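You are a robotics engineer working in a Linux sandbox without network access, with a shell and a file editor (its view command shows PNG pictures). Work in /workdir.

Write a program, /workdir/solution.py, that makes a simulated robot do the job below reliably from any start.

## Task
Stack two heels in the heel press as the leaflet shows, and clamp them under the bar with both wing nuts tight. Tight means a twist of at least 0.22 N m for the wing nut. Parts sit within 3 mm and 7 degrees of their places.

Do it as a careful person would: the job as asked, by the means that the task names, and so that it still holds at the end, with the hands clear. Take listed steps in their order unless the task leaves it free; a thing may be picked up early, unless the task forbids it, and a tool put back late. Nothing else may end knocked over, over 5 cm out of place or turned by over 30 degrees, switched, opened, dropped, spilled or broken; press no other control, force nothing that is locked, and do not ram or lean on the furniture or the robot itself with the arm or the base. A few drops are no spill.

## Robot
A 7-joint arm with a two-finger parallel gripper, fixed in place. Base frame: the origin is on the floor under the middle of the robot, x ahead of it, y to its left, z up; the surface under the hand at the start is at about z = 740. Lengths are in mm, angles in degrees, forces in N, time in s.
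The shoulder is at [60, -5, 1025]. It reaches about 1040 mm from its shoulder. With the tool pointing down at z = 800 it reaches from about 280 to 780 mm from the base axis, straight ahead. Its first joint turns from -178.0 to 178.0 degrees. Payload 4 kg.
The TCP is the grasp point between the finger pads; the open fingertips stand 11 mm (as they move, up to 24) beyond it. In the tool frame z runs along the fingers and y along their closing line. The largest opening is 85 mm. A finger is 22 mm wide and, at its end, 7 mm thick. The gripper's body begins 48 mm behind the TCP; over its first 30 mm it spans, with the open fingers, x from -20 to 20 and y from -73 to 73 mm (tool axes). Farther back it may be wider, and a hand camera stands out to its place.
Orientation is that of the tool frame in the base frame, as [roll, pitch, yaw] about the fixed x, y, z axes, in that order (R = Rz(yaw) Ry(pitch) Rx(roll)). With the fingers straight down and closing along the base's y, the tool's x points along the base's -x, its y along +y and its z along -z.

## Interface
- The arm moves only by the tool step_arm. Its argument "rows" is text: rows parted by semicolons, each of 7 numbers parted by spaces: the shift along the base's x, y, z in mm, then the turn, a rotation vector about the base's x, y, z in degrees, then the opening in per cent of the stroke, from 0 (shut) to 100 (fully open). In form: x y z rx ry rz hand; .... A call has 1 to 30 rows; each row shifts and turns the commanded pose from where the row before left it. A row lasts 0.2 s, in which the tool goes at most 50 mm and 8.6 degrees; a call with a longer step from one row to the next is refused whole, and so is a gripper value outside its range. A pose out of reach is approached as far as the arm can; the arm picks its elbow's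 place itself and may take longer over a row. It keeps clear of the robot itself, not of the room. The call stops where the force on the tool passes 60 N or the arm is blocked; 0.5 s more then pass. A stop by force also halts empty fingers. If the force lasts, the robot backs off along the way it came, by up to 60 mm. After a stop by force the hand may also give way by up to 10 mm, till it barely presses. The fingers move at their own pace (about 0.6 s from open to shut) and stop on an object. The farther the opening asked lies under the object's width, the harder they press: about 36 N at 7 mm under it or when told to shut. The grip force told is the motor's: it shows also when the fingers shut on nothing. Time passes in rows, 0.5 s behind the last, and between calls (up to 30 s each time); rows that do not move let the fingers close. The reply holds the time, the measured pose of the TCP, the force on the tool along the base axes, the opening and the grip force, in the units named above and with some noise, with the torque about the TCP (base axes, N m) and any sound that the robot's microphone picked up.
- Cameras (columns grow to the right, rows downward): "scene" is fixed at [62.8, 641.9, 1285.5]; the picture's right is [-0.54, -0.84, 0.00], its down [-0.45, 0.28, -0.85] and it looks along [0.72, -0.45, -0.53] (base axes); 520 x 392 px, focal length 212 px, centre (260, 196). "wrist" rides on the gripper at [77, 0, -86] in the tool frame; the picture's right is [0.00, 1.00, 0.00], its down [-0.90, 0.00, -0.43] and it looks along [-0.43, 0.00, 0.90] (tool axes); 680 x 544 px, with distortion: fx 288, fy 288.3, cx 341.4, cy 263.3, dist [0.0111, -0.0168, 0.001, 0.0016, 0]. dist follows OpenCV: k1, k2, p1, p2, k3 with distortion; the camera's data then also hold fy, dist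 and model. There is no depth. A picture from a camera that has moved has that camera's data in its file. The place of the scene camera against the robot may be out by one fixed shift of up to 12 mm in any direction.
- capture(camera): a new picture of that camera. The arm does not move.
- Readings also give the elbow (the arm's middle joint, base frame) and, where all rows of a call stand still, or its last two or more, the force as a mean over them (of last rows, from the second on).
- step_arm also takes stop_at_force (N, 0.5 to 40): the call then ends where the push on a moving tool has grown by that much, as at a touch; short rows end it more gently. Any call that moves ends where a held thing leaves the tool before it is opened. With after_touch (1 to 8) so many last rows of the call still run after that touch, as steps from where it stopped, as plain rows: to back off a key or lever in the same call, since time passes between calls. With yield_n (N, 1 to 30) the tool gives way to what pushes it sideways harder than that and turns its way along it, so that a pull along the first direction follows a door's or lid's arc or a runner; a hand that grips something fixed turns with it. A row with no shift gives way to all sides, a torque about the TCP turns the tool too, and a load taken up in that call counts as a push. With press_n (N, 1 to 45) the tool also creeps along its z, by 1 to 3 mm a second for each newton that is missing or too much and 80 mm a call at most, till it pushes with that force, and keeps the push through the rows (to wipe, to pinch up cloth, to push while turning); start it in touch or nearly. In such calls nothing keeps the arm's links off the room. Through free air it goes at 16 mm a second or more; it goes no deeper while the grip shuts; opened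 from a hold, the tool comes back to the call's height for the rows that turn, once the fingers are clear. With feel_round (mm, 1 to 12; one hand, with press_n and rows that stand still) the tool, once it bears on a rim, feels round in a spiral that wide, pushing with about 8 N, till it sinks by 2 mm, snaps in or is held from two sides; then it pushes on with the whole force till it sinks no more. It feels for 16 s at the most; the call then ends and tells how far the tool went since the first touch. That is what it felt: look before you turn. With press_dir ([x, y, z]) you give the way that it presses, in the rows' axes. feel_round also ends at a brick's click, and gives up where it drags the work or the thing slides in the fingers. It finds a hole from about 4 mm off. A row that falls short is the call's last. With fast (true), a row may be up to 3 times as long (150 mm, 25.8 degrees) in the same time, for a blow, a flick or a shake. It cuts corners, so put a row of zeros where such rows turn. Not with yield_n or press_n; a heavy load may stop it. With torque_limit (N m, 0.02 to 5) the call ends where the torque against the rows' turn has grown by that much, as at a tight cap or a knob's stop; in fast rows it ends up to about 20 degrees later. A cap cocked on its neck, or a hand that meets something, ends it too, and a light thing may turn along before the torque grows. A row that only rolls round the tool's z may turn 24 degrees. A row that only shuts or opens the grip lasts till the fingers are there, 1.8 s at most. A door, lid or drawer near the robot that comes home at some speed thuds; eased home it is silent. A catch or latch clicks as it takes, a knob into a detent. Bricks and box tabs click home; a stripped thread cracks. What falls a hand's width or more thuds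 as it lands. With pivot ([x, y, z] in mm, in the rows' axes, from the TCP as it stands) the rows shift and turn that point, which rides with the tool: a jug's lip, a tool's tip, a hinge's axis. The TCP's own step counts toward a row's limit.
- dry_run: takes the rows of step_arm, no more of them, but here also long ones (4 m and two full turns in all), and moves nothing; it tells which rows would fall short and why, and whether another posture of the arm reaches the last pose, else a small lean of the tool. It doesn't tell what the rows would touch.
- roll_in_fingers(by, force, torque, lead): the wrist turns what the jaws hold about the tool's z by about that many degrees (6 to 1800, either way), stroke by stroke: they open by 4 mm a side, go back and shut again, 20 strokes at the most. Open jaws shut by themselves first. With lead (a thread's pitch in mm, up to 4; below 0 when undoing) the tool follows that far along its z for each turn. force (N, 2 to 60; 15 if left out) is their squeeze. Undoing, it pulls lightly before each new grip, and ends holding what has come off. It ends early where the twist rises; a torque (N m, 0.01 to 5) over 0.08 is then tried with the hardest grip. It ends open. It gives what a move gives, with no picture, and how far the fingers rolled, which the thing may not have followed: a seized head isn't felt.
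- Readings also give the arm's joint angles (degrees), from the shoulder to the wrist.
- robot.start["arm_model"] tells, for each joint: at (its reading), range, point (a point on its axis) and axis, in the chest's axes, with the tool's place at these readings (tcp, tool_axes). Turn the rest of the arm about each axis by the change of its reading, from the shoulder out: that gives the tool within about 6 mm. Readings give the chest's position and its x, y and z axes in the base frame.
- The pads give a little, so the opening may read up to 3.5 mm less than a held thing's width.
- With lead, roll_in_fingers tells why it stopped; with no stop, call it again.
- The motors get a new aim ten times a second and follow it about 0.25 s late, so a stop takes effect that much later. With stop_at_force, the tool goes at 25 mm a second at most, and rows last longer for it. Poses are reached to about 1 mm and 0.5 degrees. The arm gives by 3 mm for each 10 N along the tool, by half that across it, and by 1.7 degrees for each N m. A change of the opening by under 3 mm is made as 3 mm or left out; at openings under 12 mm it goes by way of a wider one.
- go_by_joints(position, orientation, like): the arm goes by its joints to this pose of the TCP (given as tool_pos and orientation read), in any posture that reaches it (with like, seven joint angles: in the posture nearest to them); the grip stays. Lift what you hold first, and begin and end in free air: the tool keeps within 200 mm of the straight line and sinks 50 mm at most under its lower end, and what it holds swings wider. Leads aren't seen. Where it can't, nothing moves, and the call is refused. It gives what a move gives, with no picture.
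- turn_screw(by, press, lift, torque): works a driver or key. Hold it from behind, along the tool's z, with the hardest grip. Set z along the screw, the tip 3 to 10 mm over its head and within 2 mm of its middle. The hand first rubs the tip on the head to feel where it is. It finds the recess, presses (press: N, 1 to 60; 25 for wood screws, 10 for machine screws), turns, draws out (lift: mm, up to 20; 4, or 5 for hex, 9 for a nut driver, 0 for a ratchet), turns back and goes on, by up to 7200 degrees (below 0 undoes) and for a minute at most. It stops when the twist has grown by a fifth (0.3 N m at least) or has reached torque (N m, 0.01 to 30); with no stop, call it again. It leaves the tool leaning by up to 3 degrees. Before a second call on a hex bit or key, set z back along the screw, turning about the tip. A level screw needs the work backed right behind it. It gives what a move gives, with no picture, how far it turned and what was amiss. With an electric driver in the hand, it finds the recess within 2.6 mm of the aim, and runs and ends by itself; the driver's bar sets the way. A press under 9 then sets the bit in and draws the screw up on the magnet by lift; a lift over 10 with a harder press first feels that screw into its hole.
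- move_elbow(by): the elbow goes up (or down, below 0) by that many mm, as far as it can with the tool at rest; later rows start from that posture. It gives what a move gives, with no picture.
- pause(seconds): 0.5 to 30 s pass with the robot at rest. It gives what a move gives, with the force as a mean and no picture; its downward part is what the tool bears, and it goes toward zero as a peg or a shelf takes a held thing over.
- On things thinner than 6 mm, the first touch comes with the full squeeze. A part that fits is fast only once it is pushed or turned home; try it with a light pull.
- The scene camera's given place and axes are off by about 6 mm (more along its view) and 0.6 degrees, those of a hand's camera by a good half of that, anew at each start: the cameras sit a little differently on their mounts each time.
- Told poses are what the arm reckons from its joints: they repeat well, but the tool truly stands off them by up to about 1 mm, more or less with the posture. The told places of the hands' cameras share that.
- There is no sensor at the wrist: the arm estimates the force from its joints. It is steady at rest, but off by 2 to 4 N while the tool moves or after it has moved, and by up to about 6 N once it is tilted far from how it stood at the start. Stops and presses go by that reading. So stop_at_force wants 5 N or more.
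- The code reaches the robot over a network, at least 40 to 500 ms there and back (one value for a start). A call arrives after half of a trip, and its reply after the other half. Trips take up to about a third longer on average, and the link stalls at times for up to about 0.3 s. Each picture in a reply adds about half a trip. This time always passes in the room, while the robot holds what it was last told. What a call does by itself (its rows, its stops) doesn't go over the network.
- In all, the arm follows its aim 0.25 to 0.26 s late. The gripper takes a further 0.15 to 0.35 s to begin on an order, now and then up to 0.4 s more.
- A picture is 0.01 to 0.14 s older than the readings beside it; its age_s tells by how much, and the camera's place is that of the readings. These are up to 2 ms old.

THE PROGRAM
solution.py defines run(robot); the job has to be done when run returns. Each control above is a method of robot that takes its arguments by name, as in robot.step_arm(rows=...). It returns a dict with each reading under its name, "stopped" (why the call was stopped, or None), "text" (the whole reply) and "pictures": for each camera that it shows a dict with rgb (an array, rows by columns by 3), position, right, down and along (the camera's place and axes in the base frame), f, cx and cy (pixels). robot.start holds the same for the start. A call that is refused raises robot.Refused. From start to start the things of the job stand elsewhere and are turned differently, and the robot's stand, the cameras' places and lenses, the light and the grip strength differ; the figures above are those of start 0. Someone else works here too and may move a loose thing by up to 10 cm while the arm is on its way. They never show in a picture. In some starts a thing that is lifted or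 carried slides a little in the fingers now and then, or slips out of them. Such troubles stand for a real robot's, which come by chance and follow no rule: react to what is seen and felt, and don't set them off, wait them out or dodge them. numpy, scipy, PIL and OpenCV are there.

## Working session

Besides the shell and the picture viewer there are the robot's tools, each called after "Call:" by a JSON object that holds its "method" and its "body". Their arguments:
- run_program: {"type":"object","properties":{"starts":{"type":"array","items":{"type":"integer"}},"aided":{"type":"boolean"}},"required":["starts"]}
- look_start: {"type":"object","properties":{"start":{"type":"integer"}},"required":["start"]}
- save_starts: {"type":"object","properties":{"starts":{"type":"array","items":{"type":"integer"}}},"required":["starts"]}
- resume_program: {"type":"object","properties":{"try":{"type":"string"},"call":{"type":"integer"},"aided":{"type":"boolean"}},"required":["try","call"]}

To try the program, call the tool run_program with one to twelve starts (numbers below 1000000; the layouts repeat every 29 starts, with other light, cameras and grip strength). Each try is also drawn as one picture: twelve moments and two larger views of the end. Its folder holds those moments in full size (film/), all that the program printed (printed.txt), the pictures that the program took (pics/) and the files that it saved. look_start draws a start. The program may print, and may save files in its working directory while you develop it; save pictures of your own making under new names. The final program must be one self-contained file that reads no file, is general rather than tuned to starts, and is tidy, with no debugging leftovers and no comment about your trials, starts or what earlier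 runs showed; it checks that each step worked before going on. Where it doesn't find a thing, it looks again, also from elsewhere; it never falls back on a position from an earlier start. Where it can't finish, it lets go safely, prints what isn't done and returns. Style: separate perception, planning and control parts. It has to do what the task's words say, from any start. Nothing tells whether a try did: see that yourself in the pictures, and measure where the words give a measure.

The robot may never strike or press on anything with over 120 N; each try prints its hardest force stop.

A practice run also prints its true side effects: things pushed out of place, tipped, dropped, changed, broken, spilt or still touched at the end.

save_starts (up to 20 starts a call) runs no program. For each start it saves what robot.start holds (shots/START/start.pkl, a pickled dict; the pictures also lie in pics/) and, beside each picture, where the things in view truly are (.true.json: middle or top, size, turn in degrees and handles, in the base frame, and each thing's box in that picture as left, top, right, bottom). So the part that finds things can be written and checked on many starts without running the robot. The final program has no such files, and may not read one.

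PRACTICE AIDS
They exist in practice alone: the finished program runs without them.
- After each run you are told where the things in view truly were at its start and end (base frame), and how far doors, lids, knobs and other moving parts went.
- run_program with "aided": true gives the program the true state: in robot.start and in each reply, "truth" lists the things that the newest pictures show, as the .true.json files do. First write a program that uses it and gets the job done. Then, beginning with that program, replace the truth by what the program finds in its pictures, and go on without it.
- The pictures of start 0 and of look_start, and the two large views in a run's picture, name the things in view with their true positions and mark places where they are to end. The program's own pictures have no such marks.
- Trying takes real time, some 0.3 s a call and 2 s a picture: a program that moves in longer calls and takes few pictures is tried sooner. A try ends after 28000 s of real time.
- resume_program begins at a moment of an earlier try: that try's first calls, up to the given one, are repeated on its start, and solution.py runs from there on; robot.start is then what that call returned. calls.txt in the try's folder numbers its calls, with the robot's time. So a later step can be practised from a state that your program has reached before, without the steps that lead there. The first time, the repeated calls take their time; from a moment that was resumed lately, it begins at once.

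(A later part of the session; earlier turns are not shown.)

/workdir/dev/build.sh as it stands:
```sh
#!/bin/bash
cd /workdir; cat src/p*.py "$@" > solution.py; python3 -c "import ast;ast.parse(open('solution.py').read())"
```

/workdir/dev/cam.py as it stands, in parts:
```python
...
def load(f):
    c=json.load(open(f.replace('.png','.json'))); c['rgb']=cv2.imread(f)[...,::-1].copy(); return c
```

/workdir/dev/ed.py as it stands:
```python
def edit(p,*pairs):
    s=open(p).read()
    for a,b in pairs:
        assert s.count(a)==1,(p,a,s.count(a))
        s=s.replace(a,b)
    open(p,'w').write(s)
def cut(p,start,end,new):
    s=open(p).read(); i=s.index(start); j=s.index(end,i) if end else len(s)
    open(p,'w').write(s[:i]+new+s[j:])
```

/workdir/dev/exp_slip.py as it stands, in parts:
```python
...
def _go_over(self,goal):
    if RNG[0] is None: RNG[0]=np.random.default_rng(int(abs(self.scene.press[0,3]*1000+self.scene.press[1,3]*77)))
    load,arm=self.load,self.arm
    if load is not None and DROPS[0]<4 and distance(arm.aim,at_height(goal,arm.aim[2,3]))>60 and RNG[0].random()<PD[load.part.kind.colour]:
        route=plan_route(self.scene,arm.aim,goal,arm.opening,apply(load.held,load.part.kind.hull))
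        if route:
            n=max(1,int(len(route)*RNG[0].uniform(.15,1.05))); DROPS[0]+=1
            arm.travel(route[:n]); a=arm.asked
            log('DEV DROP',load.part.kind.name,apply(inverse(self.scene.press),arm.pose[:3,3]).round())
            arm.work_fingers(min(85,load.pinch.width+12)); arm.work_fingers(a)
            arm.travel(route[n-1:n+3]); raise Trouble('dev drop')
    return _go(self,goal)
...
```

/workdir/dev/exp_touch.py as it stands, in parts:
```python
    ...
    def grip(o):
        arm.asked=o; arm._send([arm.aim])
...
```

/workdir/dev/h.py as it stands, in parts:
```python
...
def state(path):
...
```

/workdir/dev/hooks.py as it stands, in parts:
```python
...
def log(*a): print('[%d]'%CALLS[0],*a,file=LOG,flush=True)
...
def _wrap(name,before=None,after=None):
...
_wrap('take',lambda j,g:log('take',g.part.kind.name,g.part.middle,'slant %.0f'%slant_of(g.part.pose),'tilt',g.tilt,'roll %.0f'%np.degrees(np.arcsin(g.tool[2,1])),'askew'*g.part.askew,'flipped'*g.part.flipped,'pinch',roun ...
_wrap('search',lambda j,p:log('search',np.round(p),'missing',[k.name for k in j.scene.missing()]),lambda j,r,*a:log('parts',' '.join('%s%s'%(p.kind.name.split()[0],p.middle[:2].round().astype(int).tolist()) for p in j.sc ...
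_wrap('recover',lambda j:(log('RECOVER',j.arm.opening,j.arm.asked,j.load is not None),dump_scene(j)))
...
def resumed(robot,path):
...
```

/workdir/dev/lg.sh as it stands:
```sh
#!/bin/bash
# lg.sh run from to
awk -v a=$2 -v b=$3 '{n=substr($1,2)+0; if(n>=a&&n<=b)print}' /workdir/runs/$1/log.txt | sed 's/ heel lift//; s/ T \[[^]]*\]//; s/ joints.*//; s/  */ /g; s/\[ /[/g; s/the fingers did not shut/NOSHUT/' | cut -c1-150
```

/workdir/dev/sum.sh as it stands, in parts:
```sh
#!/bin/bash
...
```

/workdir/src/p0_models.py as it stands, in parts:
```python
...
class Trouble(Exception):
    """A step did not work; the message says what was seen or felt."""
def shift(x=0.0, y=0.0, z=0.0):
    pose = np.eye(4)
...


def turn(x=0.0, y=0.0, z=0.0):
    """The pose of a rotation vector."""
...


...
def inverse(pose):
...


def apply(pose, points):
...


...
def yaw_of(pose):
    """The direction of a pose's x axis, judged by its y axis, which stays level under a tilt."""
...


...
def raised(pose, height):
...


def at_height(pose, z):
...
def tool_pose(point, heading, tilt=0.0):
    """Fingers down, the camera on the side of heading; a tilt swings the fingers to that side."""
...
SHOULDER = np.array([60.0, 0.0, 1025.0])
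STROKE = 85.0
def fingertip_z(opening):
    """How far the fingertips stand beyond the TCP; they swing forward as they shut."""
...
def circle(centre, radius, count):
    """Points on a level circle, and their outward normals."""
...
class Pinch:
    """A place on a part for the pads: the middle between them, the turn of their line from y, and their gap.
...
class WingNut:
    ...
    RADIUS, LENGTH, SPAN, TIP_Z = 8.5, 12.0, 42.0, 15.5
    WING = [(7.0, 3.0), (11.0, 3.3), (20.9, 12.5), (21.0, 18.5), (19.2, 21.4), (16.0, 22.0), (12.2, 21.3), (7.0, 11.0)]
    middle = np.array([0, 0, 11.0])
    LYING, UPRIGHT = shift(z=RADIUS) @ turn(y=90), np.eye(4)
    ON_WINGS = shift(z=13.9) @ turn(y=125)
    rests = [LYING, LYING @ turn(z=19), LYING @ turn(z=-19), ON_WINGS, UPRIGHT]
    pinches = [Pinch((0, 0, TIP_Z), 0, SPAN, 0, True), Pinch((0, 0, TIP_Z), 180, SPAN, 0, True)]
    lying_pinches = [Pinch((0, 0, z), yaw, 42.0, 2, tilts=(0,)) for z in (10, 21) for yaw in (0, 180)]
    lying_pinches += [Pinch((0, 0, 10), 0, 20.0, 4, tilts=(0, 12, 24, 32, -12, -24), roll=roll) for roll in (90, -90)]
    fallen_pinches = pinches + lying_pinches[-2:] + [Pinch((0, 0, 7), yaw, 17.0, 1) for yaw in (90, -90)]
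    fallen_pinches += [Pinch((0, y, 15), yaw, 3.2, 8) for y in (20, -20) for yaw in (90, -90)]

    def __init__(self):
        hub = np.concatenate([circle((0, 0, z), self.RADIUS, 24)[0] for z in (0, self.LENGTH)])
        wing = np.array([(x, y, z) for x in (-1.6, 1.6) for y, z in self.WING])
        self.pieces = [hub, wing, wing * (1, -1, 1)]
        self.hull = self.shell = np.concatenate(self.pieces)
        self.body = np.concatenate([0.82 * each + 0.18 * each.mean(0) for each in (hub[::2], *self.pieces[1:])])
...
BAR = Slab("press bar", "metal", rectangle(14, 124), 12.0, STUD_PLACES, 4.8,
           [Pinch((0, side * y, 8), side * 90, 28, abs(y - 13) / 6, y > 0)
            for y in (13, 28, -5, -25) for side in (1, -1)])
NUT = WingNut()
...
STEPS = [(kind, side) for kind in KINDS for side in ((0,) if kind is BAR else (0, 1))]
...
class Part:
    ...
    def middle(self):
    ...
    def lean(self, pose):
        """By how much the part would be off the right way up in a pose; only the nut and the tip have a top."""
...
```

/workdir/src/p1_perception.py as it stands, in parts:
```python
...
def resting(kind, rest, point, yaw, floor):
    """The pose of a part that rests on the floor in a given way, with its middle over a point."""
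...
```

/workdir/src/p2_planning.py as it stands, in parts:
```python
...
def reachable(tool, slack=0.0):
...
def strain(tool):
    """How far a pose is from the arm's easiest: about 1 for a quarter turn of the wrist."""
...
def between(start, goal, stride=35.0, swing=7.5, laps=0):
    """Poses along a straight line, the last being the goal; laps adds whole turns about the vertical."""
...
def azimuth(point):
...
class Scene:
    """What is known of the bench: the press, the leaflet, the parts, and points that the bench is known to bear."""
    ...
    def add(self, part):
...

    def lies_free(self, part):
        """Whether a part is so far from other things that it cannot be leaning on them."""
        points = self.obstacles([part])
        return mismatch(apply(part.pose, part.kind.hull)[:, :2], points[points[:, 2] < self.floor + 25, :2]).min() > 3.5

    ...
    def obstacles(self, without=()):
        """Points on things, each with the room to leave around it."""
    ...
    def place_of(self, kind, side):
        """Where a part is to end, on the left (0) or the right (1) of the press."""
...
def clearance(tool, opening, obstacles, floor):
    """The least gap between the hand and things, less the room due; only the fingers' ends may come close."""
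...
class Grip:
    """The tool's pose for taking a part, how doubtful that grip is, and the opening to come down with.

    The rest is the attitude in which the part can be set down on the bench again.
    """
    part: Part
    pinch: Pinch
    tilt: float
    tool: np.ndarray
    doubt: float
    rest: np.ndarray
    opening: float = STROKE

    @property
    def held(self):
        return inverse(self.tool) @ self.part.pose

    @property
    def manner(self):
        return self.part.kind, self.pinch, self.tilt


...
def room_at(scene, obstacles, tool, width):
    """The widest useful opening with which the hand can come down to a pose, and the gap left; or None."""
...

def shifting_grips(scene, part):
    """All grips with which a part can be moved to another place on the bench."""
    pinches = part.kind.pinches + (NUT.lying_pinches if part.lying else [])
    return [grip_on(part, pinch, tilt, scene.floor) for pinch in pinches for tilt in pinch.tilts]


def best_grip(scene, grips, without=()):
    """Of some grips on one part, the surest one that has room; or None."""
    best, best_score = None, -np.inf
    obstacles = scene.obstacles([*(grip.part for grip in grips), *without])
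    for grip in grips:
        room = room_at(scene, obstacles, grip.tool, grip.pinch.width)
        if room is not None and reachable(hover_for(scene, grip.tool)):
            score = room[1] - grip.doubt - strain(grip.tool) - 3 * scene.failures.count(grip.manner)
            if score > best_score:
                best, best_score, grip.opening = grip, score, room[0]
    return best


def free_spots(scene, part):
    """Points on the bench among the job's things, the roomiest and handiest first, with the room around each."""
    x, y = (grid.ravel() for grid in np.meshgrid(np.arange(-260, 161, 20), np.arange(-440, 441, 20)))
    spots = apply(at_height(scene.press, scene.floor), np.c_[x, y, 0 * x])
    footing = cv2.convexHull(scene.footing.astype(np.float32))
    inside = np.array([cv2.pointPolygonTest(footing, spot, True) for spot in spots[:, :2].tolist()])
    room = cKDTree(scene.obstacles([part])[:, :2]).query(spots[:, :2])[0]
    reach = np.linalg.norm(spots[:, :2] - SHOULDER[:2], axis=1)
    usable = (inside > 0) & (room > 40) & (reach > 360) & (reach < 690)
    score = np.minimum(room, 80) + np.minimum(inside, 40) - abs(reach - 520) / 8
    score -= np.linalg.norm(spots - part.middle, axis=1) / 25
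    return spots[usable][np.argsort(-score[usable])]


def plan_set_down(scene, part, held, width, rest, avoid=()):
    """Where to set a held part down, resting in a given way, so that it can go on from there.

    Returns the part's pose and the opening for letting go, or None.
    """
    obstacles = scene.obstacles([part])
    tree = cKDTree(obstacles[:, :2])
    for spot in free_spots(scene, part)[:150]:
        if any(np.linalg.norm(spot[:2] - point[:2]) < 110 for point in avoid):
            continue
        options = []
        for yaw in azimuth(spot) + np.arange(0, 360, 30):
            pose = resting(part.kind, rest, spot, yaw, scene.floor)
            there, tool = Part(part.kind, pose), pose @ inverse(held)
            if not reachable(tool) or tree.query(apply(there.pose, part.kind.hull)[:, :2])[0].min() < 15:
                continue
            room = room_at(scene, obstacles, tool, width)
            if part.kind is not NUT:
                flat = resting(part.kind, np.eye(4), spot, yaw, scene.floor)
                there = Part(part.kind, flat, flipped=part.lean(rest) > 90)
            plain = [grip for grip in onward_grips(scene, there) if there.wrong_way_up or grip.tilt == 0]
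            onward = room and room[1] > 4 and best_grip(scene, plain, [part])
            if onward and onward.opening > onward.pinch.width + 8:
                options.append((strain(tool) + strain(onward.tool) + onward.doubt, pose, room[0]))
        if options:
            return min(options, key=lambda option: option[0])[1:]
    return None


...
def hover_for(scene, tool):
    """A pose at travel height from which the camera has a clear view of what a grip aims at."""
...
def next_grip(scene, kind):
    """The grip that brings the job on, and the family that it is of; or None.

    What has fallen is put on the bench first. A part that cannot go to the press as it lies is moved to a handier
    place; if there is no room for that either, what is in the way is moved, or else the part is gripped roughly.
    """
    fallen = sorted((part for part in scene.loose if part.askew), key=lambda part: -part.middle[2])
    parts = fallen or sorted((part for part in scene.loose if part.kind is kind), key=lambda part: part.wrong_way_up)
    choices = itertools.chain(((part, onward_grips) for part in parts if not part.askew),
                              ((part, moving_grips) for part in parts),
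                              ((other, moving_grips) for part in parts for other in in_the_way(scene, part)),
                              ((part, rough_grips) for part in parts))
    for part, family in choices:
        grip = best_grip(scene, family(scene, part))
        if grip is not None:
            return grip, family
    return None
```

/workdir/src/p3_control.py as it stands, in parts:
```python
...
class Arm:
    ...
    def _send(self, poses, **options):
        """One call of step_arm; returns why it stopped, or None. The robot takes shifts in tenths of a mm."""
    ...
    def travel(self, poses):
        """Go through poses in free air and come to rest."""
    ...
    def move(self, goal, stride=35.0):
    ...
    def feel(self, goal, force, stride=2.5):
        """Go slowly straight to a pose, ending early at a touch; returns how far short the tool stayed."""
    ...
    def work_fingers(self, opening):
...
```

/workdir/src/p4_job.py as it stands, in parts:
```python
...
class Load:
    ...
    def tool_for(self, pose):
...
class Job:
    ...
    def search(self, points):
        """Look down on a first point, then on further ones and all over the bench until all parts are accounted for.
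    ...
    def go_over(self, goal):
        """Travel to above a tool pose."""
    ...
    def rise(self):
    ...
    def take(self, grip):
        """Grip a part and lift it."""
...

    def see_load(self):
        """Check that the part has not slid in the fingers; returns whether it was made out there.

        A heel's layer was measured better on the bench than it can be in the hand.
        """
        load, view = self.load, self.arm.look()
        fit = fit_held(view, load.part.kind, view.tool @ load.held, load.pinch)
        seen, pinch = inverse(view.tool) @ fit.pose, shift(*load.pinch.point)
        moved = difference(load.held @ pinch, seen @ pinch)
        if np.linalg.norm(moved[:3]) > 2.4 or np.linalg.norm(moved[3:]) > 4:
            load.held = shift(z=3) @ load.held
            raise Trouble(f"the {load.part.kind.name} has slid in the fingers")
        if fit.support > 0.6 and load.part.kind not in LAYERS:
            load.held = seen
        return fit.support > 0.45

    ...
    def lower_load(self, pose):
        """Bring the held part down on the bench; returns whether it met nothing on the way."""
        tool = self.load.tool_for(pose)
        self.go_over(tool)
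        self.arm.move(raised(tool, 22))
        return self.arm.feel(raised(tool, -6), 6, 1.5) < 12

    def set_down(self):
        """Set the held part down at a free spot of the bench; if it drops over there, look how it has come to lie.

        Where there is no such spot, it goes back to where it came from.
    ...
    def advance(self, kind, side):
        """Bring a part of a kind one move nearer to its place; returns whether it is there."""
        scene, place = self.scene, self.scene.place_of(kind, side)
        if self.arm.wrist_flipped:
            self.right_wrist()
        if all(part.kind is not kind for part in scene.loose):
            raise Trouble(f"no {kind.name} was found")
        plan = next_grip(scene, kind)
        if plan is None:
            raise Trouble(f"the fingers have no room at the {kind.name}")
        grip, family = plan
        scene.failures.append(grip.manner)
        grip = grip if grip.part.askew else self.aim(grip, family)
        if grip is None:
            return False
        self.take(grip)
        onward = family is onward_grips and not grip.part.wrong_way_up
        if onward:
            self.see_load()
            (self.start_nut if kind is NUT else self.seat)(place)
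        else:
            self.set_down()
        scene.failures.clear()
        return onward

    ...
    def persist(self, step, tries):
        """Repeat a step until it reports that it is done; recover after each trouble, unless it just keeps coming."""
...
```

```bash
cd /workdir
cat > /tmp/e.py <<'E'
exec(open('/workdir/dev/ed.py').read())
edit('src/p0_models.py',
("""    lying_pinches += [Pinch((0, 0, 10), 0, 20.0, 4, tilts=(0, 12, 24, 32, -12, -24), roll=roll) for roll in (90, -90)]
""","""    lying_pinches += [Pinch((0, 0, 10), 0, 20.0, 4, tilts=(0, 12, 24, 32, -12, -24), roll=roll, rough=True)
                      for roll in (90, -90)]
"""))
edit('src/p2_planning.py',
("""            room = room_at(scene, obstacles, tool, width)
            if part.kind is not NUT:""","""            room = room_at(scene, obstacles, raised(tool, 2), width)
            if part.kind is not NUT:"""),
("""    \"\"\"Of some grips on one part, the surest one that has room; or None.\"\"\"""",
"""    \"\"\"Of some grips on one part, the surest one that has room and has not failed twice; or None.\"\"\""""),
("""        room = room_at(scene, obstacles, grip.tool, grip.pinch.width)
        if room is not None and reachable(hover_for(scene, grip.tool)):
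            score = room[1] - grip.doubt - strain(grip.tool) - 3 * scene.failures.count(grip.manner)
""","""        room, failures = room_at(scene, obstacles, grip.tool, grip.pinch.width), scene.failures.count(grip.manner)
        if room is not None and failures < 2 and reachable(hover_for(scene, grip.tool)):
            score = room[1] - grip.doubt - strain(grip.tool) - 3 * failures
"""))
edit('src/p4_job.py',
("""        \"\"\"Bring the held part down on the bench; returns whether it met nothing on the way.\"\"\"
        tool = self.load.tool_for(pose)
        self.go_over(tool)
        self.arm.move(raised(tool, 22))
        return self.arm.feel(raised(tool, -6), 6, 1.5) < 12
""","""        \"\"\"Bring the held part down on the bench; returns whether it met nothing on the way.

        In a rough pinch, it may hang lower than it lay.
        \"\"\"
        tool, sag = self.load.tool_for(pose), 18 * self.load.pinch.rough
        self.go_over(tool)
        self.arm.move(raised(tool, 22 + sag))
        return self.arm.feel(raised(tool, -6), 6, 1.5) < 12 + sag
"""))
edit('dev/exp_slip.py',("n=max(1,int(len(route)*RNG[0].uniform(.15,1.05)))","n=min(len(route),max(1,int(len(route)*RNG[0].uniform(.15,1.05))))"))
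E
python3 /tmp/e.py
cat > dev/t_moved.py <<'E'
exec(open('/workdir/dev/h.py').read())
from collections import Counter
import copy
SC={}
for r in sorted(glob.glob('/workdir/runs/0[23][0-9]_*')):
    if int(r.split('/')[-1][:3])<27: 
        if int(r.split('/')[-1][:3])<26: continue
    fs=sorted(glob.glob(r+'/state/*.pkl'),key=lambda f:int(f.split('/')[-1][:-4]))
    if not fs: continue
    try: j,a=state(fs[0])
    except Exception as e: continue
    sc=j['scene']
    if len(sc.loose)==13: SC[int(r.split('start')[-1])%29]=sc
def fresh(i,n):
    o=SC[i]; sc=Scene(o.press,o.leaflet)
    for p in o.loose: sc.add(Part(p.kind,p.pose))
    for k,s in STEPS[:n]:
        sc.loose.remove([p for p in sc.loose if p.kind is k][0]); sc.placed.append(Part(k,sc.place_of(k,s)))
    return sc
def overlaps(sc,p,gap=1.0):
    hull=cv2.convexHull(np.float32(apply(p.pose,p.kind.hull)[:,:2]))
    o=np.concatenate([pts for pts,_ in sc.fixed]+[apply(q.pose,q.kind.shell) for q in sc.known if q is not p]); o=o[o[:,2]<sc.floor+22]
    o=o[np.linalg.norm(o[:,:2]-p.middle[:2],axis=1)<135]
    if sc.leaflet is not None:
        d,a,_=apply(inverse(sc.leaflet),apply(p.pose,p.kind.hull)).T
        if ((d>-gap)&(d<193)&(abs(a)<210+gap)).any(): return True
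    return any(cv2.pointPolygonTest(hull,(float(x),float(y)),True)>-gap for x,y in o[:,:2])
def describe(sc,p): return '%s press%s yaw%d leaf%s reach %d'%(p.kind.name,apply(inverse(sc.press),p.middle)[:2].round(),round(yaw_of(inverse(sc.press)@p.pose)),apply(inverse(sc.leaflet),p.middle)[:2].round(),np.linalg.norm(p.middle[:2]-SHOULDER[:2]))
def outcome(sc,p):
    for q in sc.loose:
        if q is not p and q.kind is p.kind: sc.loose.remove(q); break
    plan=next_grip(sc,p.kind)
    if plan is None: return 'NONE'
    g,f=plan
    if not hasattr(g,'pinch'): return 'drag'
    if f is onward_grips and not g.part.wrong_way_up: return 'direct'
    r=plan_set_down(sc,g.part,g.held,g.pinch.width,g.rest)
    return f.__name__+('' if g.part is p else '-other')+('' if r else ' NOSPOT')
if __name__=='__main__':
    rng=np.random.default_rng(int(sys.argv[1])); C=Counter(); print(sorted(SC)); T0=time.time(); rep=0
    while time.time()-T0<float(sys.argv[2]):
        rep+=1; i=rng.choice(list(SC)); n=int(rng.choice([1,3,5,7,9,10,10,12,12,12])); sc=fresh(i,n); k=STEPS[n][0]
        p=[q for q in sc.loose if q.kind is k][-1]; p0=p.pose
        while True:
            a=rng.uniform(0,2*np.pi); r=rng.uniform(20,100); p.pose=shift(r*np.cos(a),r*np.sin(a))@p0@shift(*k.middle)@(turn(x=0) if k is NUT else turn(z=rng.normal(0,10)))@shift(*-k.middle)
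            if not overlaps(sc,p): break
        o=outcome(sc,p); C[k.name.split()[-1],o]+=1
        if 'NO' in o: print(i,o,describe(sc,p),flush=True)
    for key in sorted(C): print(key,C[key])
E
(python3 dev/t_moved.py 1 400 > /tmp/o1.txt 2>&1 &); OMP_NUM_THREADS=1 python3 dev/t_moved.py 2 400 > /tmp/o2.txt 2>&1; sleep 20; cat /tmp/o1.txt /tmp/o2.txt
```

```text
[0, 1, 2, 3, 4, 5, 6, 7, 8, 9, 10, 11, 12, 13, 14, 15, 16, 17, 18, 19]
12 NONE small heel lift press[  75. -477.] yaw-99 leaf[-212. -413.] reach 846
19 NONE rubber heel tip press[ 253. -255.] yaw-161 leaf[ 113. -264.] reach 784
1 NONE press bar press[-76. -34.] yaw0 leaf[-256.  -60.] reach 515
3 NONE press bar press[ 134. -115.] yaw0 leaf[-35. -38.] reach 672
16 NONE small heel lift press[ 246. -284.] yaw-133 leaf[  63. -267.] reach 814
8 NONE press bar press[-73. -13.] yaw1 leaf[-233.   95.] reach 403
3 NONE press bar press[ 135. -137.] yaw13 leaf[-36. -60.] reach 679
16 NONE press bar press[-83. -46.] yaw1 leaf[-253.  -11.] reach 436
14 NONE press bar press[-77. 105.] yaw3 leaf[-233.  215.] reach 452
6 NONE press bar press[-82.   9.] yaw-3 leaf[-272.   46.] reach 536
16 NONE rubber heel tip press[ -45. -480.] yaw150 leaf[-239. -446.] reach 672
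13 NONE press bar press[-72. -95.] yaw-1 leaf[-255.   33.] reach 563
13 NONE press bar press[ -79. -104.] yaw-5 leaf[-263.   25.] reach 559
14 NONE press bar press[-71.  -1.] yaw0 leaf[-240.  109.] reach 445
14 NONE press bar press[-79.   5.] yaw4 leaf[-247.  116.] reach 438
3 NONE press bar press[117. -92.] yaw7 leaf[-50. -14.] reach 651
14 NONE press bar press[-80.  82.] yaw-4 leaf[-239.  193.] reach 444
3 NONE press bar press[137. -39.] yaw5 leaf[-26.  38.] reach 661
9 NONE press bar press[-81.  52.] yaw-6 leaf[-262.   86.] reach 496
15 NONE press bar press[-82.  75.] yaw3 leaf[-244.  179.] reach 485
('bar', 'NONE') 16
('bar', 'direct') 288
('bar', 'moving_grips') 1
('lift', 'NONE') 2
('lift', 'direct') 461
('lift', 'moving_grips') 121
('lift', 'rough_grips') 2
('nut', 'moving_grips') 121
('nut', 'onward_grips') 300
('nut', 'rough_grips') 23
('tip', 'NONE') 2
('tip', 'direct') 117
('tip', 'moving_grips') 25
[0, 1, 2, 3, 4, 5, 6, 7, 8, 9, 10, 11, 12, 13, 14, 15, 16, 17, 18, 19]
9 NONE press bar press[-71.  12.] yaw0 leaf[-259.   44.] reach 499
3 NONE press bar press[138. -70.] yaw1 leaf[-28.   6.] reach 667
0 NONE press bar press[-72.  34.] yaw0 leaf[-269.   42.] reach 496
3 NONE press bar press[135. -85.] yaw-2 leaf[-31.  -8.] reach 667
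17 NONE large heel lift press[159. 110.] yaw107 leaf[ 52. 245.] reach 793
9 NONE press bar press[-81. -30.] yaw-5 leaf[-275.    5.] reach 486
9 NONE press bar press[-79. -40.] yaw-2 leaf[-275.   -6.] reach 488
14 NONE press bar press[-79.  77.] yaw5 leaf[-239.  187.] reach 444
8 NONE press bar press[-82.  19.] yaw3 leaf[-236.  129.] reach 403
3 NONE press bar press[ 123. -113.] yaw-7 leaf[-46. -35.] reach 661
9 NONE press bar press[-75.  57.] yaw-1 leaf[-255.   89.] reach 502
9 NONE largest heel lift press[207. 462.] yaw42 leaf[ 91. 442.] reach 927
2 NONE wing nut press[123. -55.] yaw8 leaf[-25.  20.] reach 660
12 NONE small heel lift press[  68. -477.] yaw-101 leaf[-218. -411.] reach 842
19 NONE largest heel lift press[-21. 489.] yaw71 leaf[-141.  487.] reach 771
('bar', 'NONE') 10
('bar', 'direct') 235
('bar', 'moving_grips') 5
('lift', 'NONE') 4
('lift', 'direct') 418
('lift', 'moving_grips') 139
('lift', 'rough_grips') 1
('nut', 'NONE') 1
('nut', 'moving_grips') 92
('nut', 'onward_grips') 302
('nut', 'rough_grips') 26
('tip', 'direct') 93
('tip', 'moving_grips') 27
```

```bash
cd /workdir && cat > dev/exp_drag.py <<'E'

def run(robot):
    job=resumed(robot,'/workdir/runs/030_start32/state/217.pkl'); arm,sc=job.arm,job.scene
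    def drag(part,way,depth,top):
        hd=yaw_of(sc.press)+180 if part.kind is BAR else azimuth(part.middle)
        p=np.r_[part.middle[:2],top]
        start=tool_pose(p,hd,0)@shift(z=-fingertip_z(0))
        if not reachable(start): start=tool_pose(p,hd-180,0)@shift(z=-fingertip_z(0))
        log('clear',clearance(start,0,sc.obstacles([part]),sc.floor))
        arm.work_fingers(0); job.go_over(start); arm.move(raised(start,10))
        log('short',arm.feel(raised(start,-4),6,1.0))
        arm.lean(-depth); log('F',arm.reply['wrist_force'],arm.pose[:3,3])
        poses=between(arm.aim,shift(*way)@arm.aim,3)
        for i in range(0,len(poses),3):
            arm._send(poses[i:i+3]); log('F',arm.reply['wrist_force'],arm.pose[:3,3],arm.reply['stopped'])
        job.rise(); m=part.middle; arm.work_fingers(60)
        part.pose=shift(*way)@part.pose
        job.search([part.middle]); q=min(sc.loose,key=lambda q:np.linalg.norm(q.middle-m)); print(q.kind.name,'asked',way,'got',(q.middle-m).round(1)); return q
    bar=[p for p in sc.loose if p.kind is BAR][0]
    bar=drag(bar,(-20,0,0),3,sc.floor+12)
    bar=drag(bar,(0,-25,0),6,sc.floor+12)
    nut=[p for p in sc.loose if p.kind is NUT][0]
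    nut=drag(nut,(0,30,0),3,sc.floor+17)
    nut=drag(nut,(-30,0,0),3,sc.floor+17)
E
dev/build.sh dev/hooks.py dev/exp_drag.py; sed -n '215,220p' runs/030_start32/calls.txt | cut -c1-150
```

```text
215 465.5 s step_arm
216 469.9 s step_arm
217 470.3 s capture
218 475.5 s step_arm
219 476.8 s step_arm
220 479.2 s step_arm
```

Call:
{"method": "resume_program", "body": {"try": "030_start32", "call": 217}}

```text
start 32: the program ran to its end; ended at 574 s after 50 calls; force stops 0; side effects: none; picture: runs/031_start32/film.png
truly, at the start (base frame, mm): largest heel lift middle [498.0, 337.0, 744.0], turned 72.0 degrees; large heel lift middle [435.0, -140.0, 744.0], turned -24.0 degrees; medium heel lift middle [621.0, 250.0, 744.0], turned 141.0 degrees; small heel lift middle [514.0, -373.0, 744.0], turned 42.0 degrees; rubber heel tip middle [488.0, 231.0, 744.0], turned 141.0 degrees; largest heel lift middle [603.0, -337.0, 744.0], turned -119.0 degrees; large heel lift middle [532.0, 155.0, 744.0], turned 2.0 degrees; medium heel lift middle [436.0, -398.0, 744.0], turned 81.0 degrees; small heel lift middle [427.0, -62.0, 744.0], turned -102.0 degrees; rubber heel tip middle [582.0, -451.0, 744.0], turned 157.0 degrees; press bar middle [670.0, -101.0, 746.0], turned 90.0 degrees; wing nut middle [608.0, 168.0, 748.0], turned -139.0 degrees; wing nut middle [460.0, 7.0, 748.0], turned -14.0 degrees
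truly, at the end (base frame, mm): largest heel lift middle [587.0, -96.0, 760.0], turned -90.0 degrees; large heel lift middle [585.0, -96.0, 769.0], turned -90.0 degrees; medium heel lift middle [583.0, -5.0, 778.0], turned -90.0 degrees; small heel lift middle [581.0, -5.0, 787.0], turned -90.0 degrees; rubber heel tip middle [580.0, -5.0, 796.0], turned -90.0 degrees; largest heel lift middle [587.0, -4.0, 760.0], turned -90.0 degrees; large heel lift middle [585.0, -4.0, 769.0], turned -90.0 degrees; medium heel lift middle [583.0, -97.0, 778.0], turned -90.0 degrees; small heel lift middle [581.0, -97.0, 787.0], turned -91.0 degrees; rubber heel tip middle [580.0, -97.0, 796.0], turned -90.0 degrees; press bar middle [679.0, -110.0, 746.0], turned 96.0 degrees; wing nut middle [608.0, 168.0, 748.0], turned -139.0 degrees; wing nut middle [433.0, 34.0, 748.0], turned -14.0 degrees
press bar asked (-20, 0, 0) got [-17.7  -0.5  -0. ]
press bar asked (0, -25, 0) got [  0.6 -24.   -0. ]
wing nut asked (0, 30, 0) got [-3.1 28.8 -0.4]
wing nut asked (-30, 0, 0) got [-24.5  -1.    0. ]
```

```bash
cd /workdir && cut -c1-170 runs/031_start32/log.txt | grep -v "search\|parts"
```

```text
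[217] clear -12.0
[221]    stop_a=6 pos [698.7, -87.2, 777.5] F [0.7, 0.8, 1.0] T [-0.09, -0.07, -0.05] w 0.0 stopped in row 15: touch
[221] short 4.677569207326087
[222] F [-0.9, 1.0, 5.4] [698.9 -87.2 777.4]
[223] F [3.2, 0.0, 2.9] [692.3 -87.1 777.4] None
[224] F [1.7, 0.0, 3.6] [683.6 -87.3 777.3] None
[225] F [1.9, 0.6, 4.2] [680.4 -87.3 777.2] None
[229] clear -9.632279321749479
[233]    stop_a=6 pos [681.4, -87.0, 777.3] F [0.6, 1.1, 1.9] T [-0.11, 0.05, 0.07] w 0.0 stopped in row 14: touch
[233] short 4.477569207326042
[234] F [-1.2, 1.2, 10.3] [681.6 -87.1 777.1]
[235] F [1.0, 3.6, 8.7] [683.1 -94.  777.4] None
[236] F [-1.5, 3.9, 9.7] [ 682.1 -102.3  777.1] None
[237] F [-0.6, 3.4, 8.1] [ 682.7 -110.7  777.3] None
[241] clear 48.070538304084344
[245]    stop_a=6 pos [462.6, 6.5, 782.1] F [0.1, 0.2, 1.4] T [-0.02, 0.02, -0.02] w 0.0 stopped in row 14: touch
[245] short 4.27756920732611
[246] F [0.3, 0.2, 6.6] [463.3   6.4 781.7]
[247] F [-1.7, -3.3, 6.5] [463.1  13.5 781.5] None
[248] F [-0.3, -2.4, 4.2] [462.7  23.4 780.9] None
[249] F [0.8, -2.1, 4.4] [462.4  32.4 781.1] None
[250] F [1.2, -3.4, 6.3] [463.2  35.2 781.2] None
[254] clear 43.36642068266715
[258]    stop_a=6 pos [459.3, 35.4, 780.9] F [-0.4, 2.2, 0.9] T [-0.29, -0.04, -0.02] w 0.0 stopped in row 15: touch
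[258] short 3.0775692073260643
[259] F [-1.9, 1.9, 6.9] [459.3  35.4 780.7]
[260] F [-1.4, 2.9, 7.1] [449.9  37.6 780.9] None
[261] F [2.3, 2.2, 5.3] [443.7  35.8 780.9] None
[262] F [2.4, 1.3, 5.5] [434.7  36.1 780.9] None
[263] F [3.1, 1.6, 5.0] [432.   35.9 780.8] None
```

```bash
cd /workdir && cat > /tmp/e.py <<'E'
exec(open('/workdir/dev/ed.py').read())
edit('src/p2_planning.py',
("""    The rest is the attitude in which the part can be set down on the bench again.
""","""    The rest is the attitude in which the part can be set down on the bench again; the way is for a drag.
"""),
("""    opening: float = STROKE

    @property
    def held""","""    opening: float = STROKE
    way: tuple = (0, 0, 0)

    @property
    def held"""),
("""    def lies_free(self, part):""","""    def inland(self, point):
        \"\"\"How far a point lies inside the stretch that the bench is known to bear.\"\"\"
        return cv2.pointPolygonTest(cv2.convexHull(np.float32(self.footing)), np.float32(point[:2]).tolist(), True)

    def lies_free(self, part):"""),
("""    footing = cv2.convexHull(scene.footing.astype(np.float32))
    inside = np.array([cv2.pointPolygonTest(footing, spot, True) for spot in spots[:, :2].tolist()])
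""","""    inside = np.array([scene.inland(spot) for spot in spots])
"""),
("""def shifting_grips(scene, part):""","""def ways_out(scene, part):
    \"\"\"Straight ways along which a part gets more room without meeting anything, each with its gain; the best first.\"\"\"
    obstacles, hull = scene.obstacles([part]), apply(part.pose, part.kind.hull)
    beside = (obstacles[:, 2] > hull[:, 2].min() + 2) & (obstacles[:, 2] < hull[:, 2].max() + 10)
    tree, lengths, ways = cKDTree(obstacles[beside, :2]), np.arange(0, 81, 5), []
    for direction in circle((0, 0, 0), 1, 24)[1]:
        gaps = np.array([tree.query(hull[:, :2] + length * direction[:2])[0].min() for length in lengths])
        inland = np.array([scene.inland(part.middle + length * direction) for length in lengths])
        free = np.cumprod((gaps > np.minimum(gaps[0] + lengths / 10, 6) - 1.5) & (inland > -30))
        gains = free * (np.minimum(gaps, 70) - gaps[0] + 0.6 * np.minimum(inland, 0) - lengths / 10)
        ways.append((gains.max(), lengths[gains.argmax()] * direction))
    return sorted((way for way in ways if way[0] > 4), key=lambda way: -way[0])


def dragging_grips(scene, part):
    \"\"\"Poses in which the shut fingertips press on a part's top, to draw it out to where it has more room.\"\"\"
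    obstacles, ways, grips = scene.obstacles([part]), ways_out(scene, part), []
    points = apply(part.pose, part.kind.shell)
    top = points[np.linalg.norm(points[:, :2] - part.middle[:2], axis=1) < 16, 2].max()
    for heading, tilt in itertools.product(range(0, 360, 30), (0, 15, -15, 30)):
        point = (*part.middle[:2], top + 11 * np.sin(np.radians(abs(tilt))))
        tool = tool_pose(point, azimuth(point) + heading, tilt) @ shift(-8 * np.sign(tilt), 0, -fingertip_z(0))
        for gain, way in ways if room_at(scene, obstacles, tool, 0) else ():
            if all(room_at(scene, obstacles, shift(*(share * way)) @ tool, 0) for share in (0.3, 0.6, 1)):
                doubt = abs(tilt) / 7 - gain / 5
                grips.append(Grip(part, Pinch((0, 0, 0), 0, 0), tilt, tool, doubt, part.pose, way=way))
                break
    return grips


def shifting_grips(scene, part):"""),
("""    place; if there is no room for that either, what is in the way is moved, or else the part is gripped roughly.
""","""    place. If there is no room for that either, what is in the way is moved; or else the part is dragged out, or
    gripped roughly.
"""),
("""                              ((part, rough_grips) for part in parts))""",
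"""                              ((part, family) for family in (dragging_grips, rough_grips) for part in parts))"""))
edit('src/p4_job.py',
("""    def see_load(self):""","""    def drag(self, grip):
        \"\"\"Press the shut fingertips on a part, draw it along the bench and look where it has got to.\"\"\"
        arm, part = self.arm, grip.part
        arm.work_fingers(0)
        self.go_over(grip.tool)
        arm.move(raised(grip.tool, 15))
        if not 0.5 < arm.feel(raised(grip.tool, -10), 6, 1.0) < 20:
            raise Trouble(f"the fingertips did not come down on the {part.kind.name}")
        arm.lean(-3.5)
        arm.feel(shift(*grip.way) @ arm.aim, 15, 3.0)
        self.rise()
        self.scene.loose.remove(part)
        self.search([part.middle + grip.way])

    def see_load(self):"""),
("""        if grip is None:
            return False
        self.take(grip)
""","""        if grip is None:
            return False
        if family is dragging_grips:
            self.drag(grip)
            return False
        self.take(grip)
"""))
edit('dev/t_moved.py',("    if not hasattr(g,'pinch'): return 'drag'\n","""    if f is dragging_grips:
        if depth>1: return 'drag NO-END'
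        g.part.pose=shift(*g.way)@g.part.pose; sc.footing=np.r_[sc.footing,[g.part.middle[:2]]]; return 'drag>'+outcome(sc,p,depth+1)
"""),("def outcome(sc,p):","def outcome(sc,p,depth=0):"),("        o=outcome(sc,p)","        sc.footing=np.r_[sc.footing,[p.middle[:2]]]; o=outcome(sc,p)"))
edit('dev/hooks.py',("_wrap('search',","_wrap('drag',lambda j,g:log('DRAG',g.part.kind.name,g.part.middle,'askew'*g.part.askew,'tilt',g.tilt,'way',g.way))\n_wrap('search',"))
edit('dev/sum.sh',('UNFLIP','UNFLIP\\|DRAG'))
E
python3 /tmp/e.py; export OMP_NUM_THREADS=1
(python3 dev/t_moved.py 1 400 > /tmp/o1.txt 2>&1 &); python3 dev/t_moved.py 2 400 > /tmp/o2.txt 2>&1; sleep 20; cat /tmp/o1.txt /tmp/o2.txt
```

```text
[0, 1, 2, 3, 4, 5, 6, 7, 8, 9, 10, 11, 12, 13, 14, 15, 16, 17, 18, 19]
19 NONE rubber heel tip press[ 253. -255.] yaw-161 leaf[ 113. -264.] reach 784
16 NONE small heel lift press[ 246. -284.] yaw-133 leaf[  63. -267.] reach 814
14 drag>NONE press bar press[-83. -10.] yaw0 leaf[-253.  102.] reach 433
3 NONE press bar press[117. -92.] yaw7 leaf[-50. -14.] reach 651
3 drag>NONE press bar press[117. -54.] yaw5 leaf[-47.  24.] reach 644
19 NONE rubber heel tip press[ 231. -228.] yaw-178 leaf[  91. -236.] reach 758
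('bar', 'NONE') 1
('bar', 'direct') 370
('bar', 'drag>NONE') 2
('bar', 'drag>direct') 17
('bar', 'moving_grips') 2
('lift', 'NONE') 1
('lift', 'direct') 628
('lift', 'moving_grips') 150
('lift', 'rough_grips') 1
('nut', 'drag>moving_grips') 16
('nut', 'drag>onward_grips') 11
('nut', 'moving_grips') 141
('nut', 'onward_grips') 427
('nut', 'rough_grips') 3
('tip', 'NONE') 2
('tip', 'direct') 171
('tip', 'moving_grips') 28
[0, 1, 2, 3, 4, 5, 6, 7, 8, 9, 10, 11, 12, 13, 14, 15, 16, 17, 18, 19]
17 NONE large heel lift press[159. 110.] yaw107 leaf[ 52. 245.] reach 793
3 NONE press bar press[106.  26.] yaw4 leaf[-52. 104.] reach 625
1 NONE largest heel lift press[280. 403.] yaw44 leaf[ 28. 427.] reach 930
3 NONE press bar press[114. -10.] yaw6 leaf[-47.  68.] reach 634
19 NONE rubber heel tip press[ 235. -227.] yaw174 leaf[  95. -236.] reach 762
3 NONE press bar press[109.  -2.] yaw3 leaf[-51.  77.] reach 629
('bar', 'NONE') 3
('bar', 'direct') 358
('bar', 'drag>direct') 14
('bar', 'moving_grips') 7
('lift', 'NONE') 2
('lift', 'direct') 628
('lift', 'moving_grips') 187
('nut', 'drag>moving_grips') 12
('nut', 'drag>onward_grips') 16
('nut', 'moving_grips') 133
('nut', 'onward_grips') 457
('nut', 'rough_grips') 2
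('tip', 'NONE') 1
('tip', 'direct') 157
('tip', 'drag>moving_grips') 1
('tip', 'moving_grips') 27
('tip', 'rough_grips') 2
```

```bash
cd /workdir && cat > /tmp/e.py <<'E'
exec(open('/workdir/dev/ed.py').read())
cut('src/p2_planning.py','def ways_out(scene, part):','def dragging_grips(','''def ways_out(scene, part):
    """Straight ways along which a part meets nothing and gets more room, each with its gain; the best first.

    If there are ways that surely end where it can be gripped, only a few of those are given.
    """
    obstacles, hull = scene.obstacles([part]), apply(part.pose, part.kind.hull)
    beside = (obstacles[:, 2] > hull[:, 2].min() + 2) & (obstacles[:, 2] < hull[:, 2].max() + 10)
    tree, lengths, ways = cKDTree(obstacles[beside, :2]), np.arange(0, 81, 5), []
    for direction in circle((0, 0, 0), 1, 24)[1]:
        gaps = np.array([tree.query(hull[:, :2] + length * direction[:2])[0].min() for length in lengths])
        inland = np.array([scene.inland(part.middle + length * direction) for length in lengths])
        free = np.cumprod((gaps > np.minimum(gaps[0] + lengths / 10, 6) - 1.5) & (inland > -30))
        gains = np.minimum(gaps, 70) - gaps[0] + 0.6 * np.minimum(inland, 0) - lengths / 10
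        ways += [(gains[index], lengths[index] * direction) for index in (4, 7, 11, 16) if free[index]]
    ways.sort(key=lambda way: -way[0])

    def handy(way):
        return not part.askew and all(
            best_grip(scene, shifting_grips(scene, replace(part, pose=shift(*(share * way[1])) @ part.pose)), [part])
            for share in (0.75, 1))

    return list(itertools.islice(filter(handy, ways), 4)) or [way for way in ways if way[0] > 4]


''')
edit('src/p2_planning.py',("(0, 15, -15, 30)):\n        point = (*part","(0, 15, -15, 30, 45)):\n        point = (*part"))
edit('dev/t_moved.py',("o=outcome(sc,p); C","t=time.time(); o=outcome(sc,p); C['max time',''] =max(C['max time',''],time.time()-t); C"))
E
python3 /tmp/e.py; export OMP_NUM_THREADS=1
(python3 dev/t_moved.py 1 450 > /tmp/o1.txt 2>&1 &); python3 dev/t_moved.py 2 450 > /tmp/o2.txt 2>&1; sleep 30; cat /tmp/o1.txt /tmp/o2.txt
```

```text
[0, 1, 2, 3, 4, 5, 6, 7, 8, 9, 10, 11, 12, 13, 14, 15, 16, 17, 18, 19]
19 NONE rubber heel tip press[ 253. -255.] yaw-161 leaf[ 113. -264.] reach 784
16 NONE small heel lift press[ 246. -284.] yaw-133 leaf[  63. -267.] reach 814
[0, 1, 2, 3, 4, 5, 6, 7, 8, 9, 10, 11, 12, 13, 14, 15, 16, 17, 18, 19]
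('bar', 'direct') 275
('bar', 'drag>direct') 13
('bar', 'moving_grips') 5
('lift', 'direct') 494
('lift', 'drag>moving_grips') 1
('lift', 'moving_grips') 150
('max time', '') 34.578394412994385
('nut', 'drag>moving_grips') 15
('nut', 'drag>onward_grips') 12
('nut', 'moving_grips') 102
('nut', 'onward_grips') 359
('tip', 'direct') 124
('tip', 'drag>moving_grips') 1
('tip', 'moving_grips') 18
```

```bash
cd /workdir && sleep 30; cat /tmp/o1.txt; cat > /tmp/a.py <<'E'
__name__='x'
exec(open('/workdir/dev/t_moved.py').read())
for i,n,xy,yaw in ((19,9,(253,-255),-161),(16,7,(246,-284),-133)):
    sc=fresh(i,n); k=STEPS[n][0]; p=[q for q in sc.loose if q.kind is k][-1]; print(apply(inverse(sc.press),p.middle))
    p.pose=resting(k,np.eye(4),apply(sc.press,(*xy,0)),yaw_of(sc.press)+yaw,sc.floor); sc.footing=np.r_[sc.footing,[p.middle[:2]]]
    print(p.middle, sc.leaflet[:3,3], yaw_of(sc.leaflet))
    ob=sc.obstacles([p])
    for tilt in (0,15,30,45,55):
        print(tilt,[ (round(clearance(t,5,ob,sc.floor)) if reachable(t) and reachable(at_height(t,sc.travel_z)) else '-') for h in range(-90,91,15) for t in [tool_pose(p.middle+(0,0,12),azimuth(p.middle)+h,tilt)@shift(-8*np.sign(tilt),0,-fingertip_z(0))]])
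E
python3 /tmp/a.py
```

```text
[0, 1, 2, 3, 4, 5, 6, 7, 8, 9, 10, 11, 12, 13, 14, 15, 16, 17, 18, 19]
19 NONE rubber heel tip press[ 253. -255.] yaw-161 leaf[ 113. -264.] reach 784
16 NONE small heel lift press[ 246. -284.] yaw-133 leaf[  63. -267.] reach 814
('bar', 'direct') 281
('bar', 'drag>direct') 14
('bar', 'moving_grips') 1
('lift', 'NONE') 1
('lift', 'direct') 457
('lift', 'moving_grips') 109
('max time', '') 56.40674352645874
('nut', 'drag>moving_grips') 15
('nut', 'drag>onward_grips') 7
('nut', 'moving_grips') 101
('nut', 'onward_grips') 310
('tip', 'NONE') 1
('tip', 'direct') 122
('tip', 'moving_grips') 18
[ 218.95 -266.48  -12.06]
[ 829.71 -155.07  744.42] [710.3  106.43 740.  ] 1.4331745426916107
0 ['-', '-', '-', '-', '-', '-', '-', '-', '-', '-', '-', '-', '-']
15 ['-', '-', '-', '-', -12, -12, -12, -4, -10, '-', '-', '-', '-']
30 ['-', '-', '-', -12, -12, -12, -12, -12, -10, 4, '-', '-', '-']
45 ['-', '-', -12, -12, -12, -12, -12, -12, -7, 8, 15, '-', '-']
55 ['-', '-', -12, -12, -12, -12, -12, -12, -5, 14, -12, '-', '-']
[ 185.11 -354.06  -11.56]
[ 823.57 -282.38  744.75] [745.9  -19.58 740.  ] 3.306727004598378
0 ['-', '-', '-', '-', '-', '-', '-', '-', '-', '-', '-', '-', '-']
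15 ['-', '-', '-', '-', '-', '-', '-', '-', '-', '-', '-', '-', '-']
30 ['-', '-', '-', -12, -12, -12, -12, -12, -5, 2, '-', '-', '-']
45 ['-', '-', '-', -12, -12, -12, -12, -12, -4, 10, '-', '-', '-']
55 ['-', '-', '-', -12, -12, -12, -12, -12, -2, 14, '-', '-', '-']
```

```bash
cd /workdir && sed -i 's/itertools.product(range(0, 360, 30), (0, 15, -15, 30, 45))/itertools.product(range(0, 360, 15), (0, 15, -15, 30, 45))/' src/p2_planning.py && cat > dev/exp_go.py <<'E'

def run(robot):
    path,upto=open('/workdir/dev/go.txt').read().split()
    job=resumed(robot,path); sc=job.scene; sc.failures.clear()
    try:
        for kind,side in STEPS[len(sc.placed):int(upto)]:
            job.persist(functools.partial(job.advance,kind,side),14)
        if int(upto)>13: job.persist(job.tighten,5)
    except Exception: log(traceback.format_exc()); print(traceback.format_exc()[-500:])
E
echo /workdir/runs/030_start32/state/217.pkl 11 > dev/go.txt; dev/build.sh dev/hooks.py dev/exp_go.py
```

```text
(no output)
```

Call:
{"method": "resume_program", "body": {"try": "030_start32", "call": 217}}

```text
start 32: the program ran to its end; ended at 684 s after 41 calls; force stops 0; side effects: none; picture: runs/032_start32/film.png
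truly, at the start (base frame, mm): largest heel lift middle [498.0, 337.0, 744.0], turned 72.0 degrees; large heel lift middle [435.0, -140.0, 744.0], turned -24.0 degrees; medium heel lift middle [621.0, 250.0, 744.0], turned 141.0 degrees; small heel lift middle [514.0, -373.0, 744.0], turned 42.0 degrees; rubber heel tip middle [488.0, 231.0, 744.0], turned 141.0 degrees; largest heel lift middle [603.0, -337.0, 744.0], turned -119.0 degrees; large heel lift middle [532.0, 155.0, 744.0], turned 2.0 degrees; medium heel lift middle [436.0, -398.0, 744.0], turned 81.0 degrees; small heel lift middle [427.0, -62.0, 744.0], turned -102.0 degrees; rubber heel tip middle [582.0, -451.0, 744.0], turned 157.0 degrees; press bar middle [670.0, -101.0, 746.0], turned 90.0 degrees; wing nut middle [608.0, 168.0, 748.0], turned -139.0 degrees; wing nut middle [460.0, 7.0, 748.0], turned -14.0 degrees
truly, at the end (base frame, mm): largest heel lift middle [587.0, -96.0, 760.0], turned -90.0 degrees; large heel lift middle [585.0, -96.0, 769.0], turned -90.0 degrees; medium heel lift middle [583.0, -5.0, 778.0], turned -90.0 degrees; small heel lift middle [581.0, -5.0, 787.0], turned -90.0 degrees; rubber heel tip middle [580.0, -5.0, 796.0], turned -90.0 degrees; largest heel lift middle [587.0, -4.0, 760.0], turned -90.0 degrees; large heel lift middle [585.0, -4.0, 769.0], turned -90.0 degrees; medium heel lift middle [583.0, -97.0, 778.0], turned -90.0 degrees; small heel lift middle [581.0, -97.0, 787.0], turned -91.0 degrees; rubber heel tip middle [580.0, -96.0, 796.0], turned -90.0 degrees; press bar middle [581.0, -50.0, 806.0], turned -90.0 degrees; wing nut middle [608.0, 168.0, 748.0], turned -139.0 degrees; wing nut middle [460.0, 7.0, 748.0], turned -14.0 degrees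; heel leaflet middle [836.0, -115.0, 873.0], turned -85.0 degrees
```

```bash
cd /workdir && dev/lg.sh 032_start32 0 999 | cut -c1-170; echo /workdir/runs/030_start33/state/368.pkl 13 > dev/go.txt
```

```text
[217] === advance press bar 0 clock 470.3 real 0
[220] rest aim press bar moved [-0.47 -1.11 0.31 0.01 -0.01 0.01]
[220] DRAG press bar [698.04 -87.91 746.72] tilt 15 way [-12.18 -15.87 0. ]
[224] stop_a=6 pos [684.6, -86.2, 778.8] F [-0.3, 0.6, 0.7] w 0.0 stopped in row 19: touch
[226] stop_a=15 pos [672.7, -102.0, 775.5] F [0.5, 0.0, -0.5] w 0.0 
[227] search [[686. -104. 747.]] missing ['press bar']
[229] parts wing[462, 7] wing[610, 168] press[699, -88]
[229] === advance press bar 0 clock 556.4 real 121
[232] rest aim press bar moved [-0.6 -0.84 -0.06 -0.05 0.01 -0.08]
[232] DRAG press bar [698.28 -89.13 746.32] tilt 0 way [-12.18 -15.87 0. ]
[236] stop_a=6 pos [698.7, -89.2, 777.7] F [-0.2, 0.9, 2.1] w 0.0 stopped in row 19: touch
[238] stop_a=15 pos [688.6, -102.1, 777.9] F [1.0, 3.9, 5.3] w 0.0 
[239] search [[686. -105. 746.]] missing ['press bar']
[241] parts wing[462, 7] wing[610, 168] press[688, -102]
[241] === advance press bar 0 clock 646.6 real 245
[244] rest aim press bar moved [-0.62 -0.56 0.1 -0.16 -0.02 0.06]
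[244] take press bar [686.95 -102.77 746.42] slant 0 tilt 0 roll 0 pinch 90 28 open 37.0
[247] stop_a=8 pos [683.2, -75.1, 764.7] F [0.1, 1.5, 0.6] w 36.7 
[250] held press bar sup 0.92 seen 0.57 moved [1.17 0.3 0.02 -0.04 -1.13 0.2 ] w 28.1
[253] held press bar sup 0.82 seen 0.57 moved [0.02 -0.68 0.01 0.07 -0.09 0.35] w 28.1
[255] stop_a=10 pos [581.2, -77.9, 824.5] F [-0.4, 1.4, 1.2] w 28.1 stopped in row 16: touch
[258] stacked press bar sup 1.00 seen 0.93 moved [0.33 -0.33 -0.48 -0.07 0. -0.07]
```

Call:
{"method": "resume_program", "body": {"try": "030_start33", "call": 368}}

```text
start 33: the program ran to its end; ended at 970 s after 60 calls; force stops 0; side effects: none; picture: runs/033_start33/film.png
truly, at the start (base frame, mm): largest heel lift middle [719.0, 361.0, 744.0], turned 20.0 degrees; large heel lift middle [362.0, -269.0, 744.0], turned -6.0 degrees; medium heel lift middle [622.0, 511.0, 744.0], turned -144.0 degrees; small heel lift middle [513.0, -85.0, 744.0], turned 111.0 degrees; rubber heel tip middle [408.0, 364.0, 744.0], turned -2.0 degrees; largest heel lift middle [481.0, -187.0, 744.0], turned -54.0 degrees; large heel lift middle [452.0, 525.0, 744.0], turned -73.0 degrees; medium heel lift middle [402.0, -71.0, 744.0], turned 180.0 degrees; small heel lift middle [511.0, 348.0, 744.0], turned 115.0 degrees; rubber heel tip middle [604.0, -196.0, 744.0], turned 112.0 degrees; press bar middle [382.0, 160.0, 746.0], turned -87.0 degrees; wing nut middle [640.0, 288.0, 748.0], turned -5.0 degrees; wing nut middle [603.0, 155.0, 748.0], turned 144.0 degrees; heel leaflet middle [796.0, -8.0, 873.0], turned -77.0 degrees
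truly, at the end (base frame, mm): largest heel lift middle [537.0, 54.0, 760.0], turned -90.0 degrees; large heel lift middle [534.0, 54.0, 769.0], turned -90.0 degrees; medium heel lift middle [533.0, 146.0, 778.0], turned -89.0 degrees; small heel lift middle [530.0, 54.0, 787.0], turned -88.0 degrees; rubber heel tip middle [529.0, 146.0, 796.0], turned -90.0 degrees; largest heel lift middle [536.0, 146.0, 760.0], turned -90.0 degrees; large heel lift middle [534.0, 146.0, 769.0], turned -89.0 degrees; medium heel lift middle [532.0, 54.0, 778.0], turned -90.0 degrees; rubber heel tip middle [529.0, 54.0, 796.0], turned -90.0 degrees; press bar middle [529.0, 99.0, 805.0], turned 90.0 degrees; wing nut middle [530.0, 208.0, 827.0], turned -15.0 degrees; wing nut middle [530.0, -8.0, 827.0], turned -40.0 degrees; heel leaflet middle [796.0, -8.0, 873.0], turned -77.0 degrees
```

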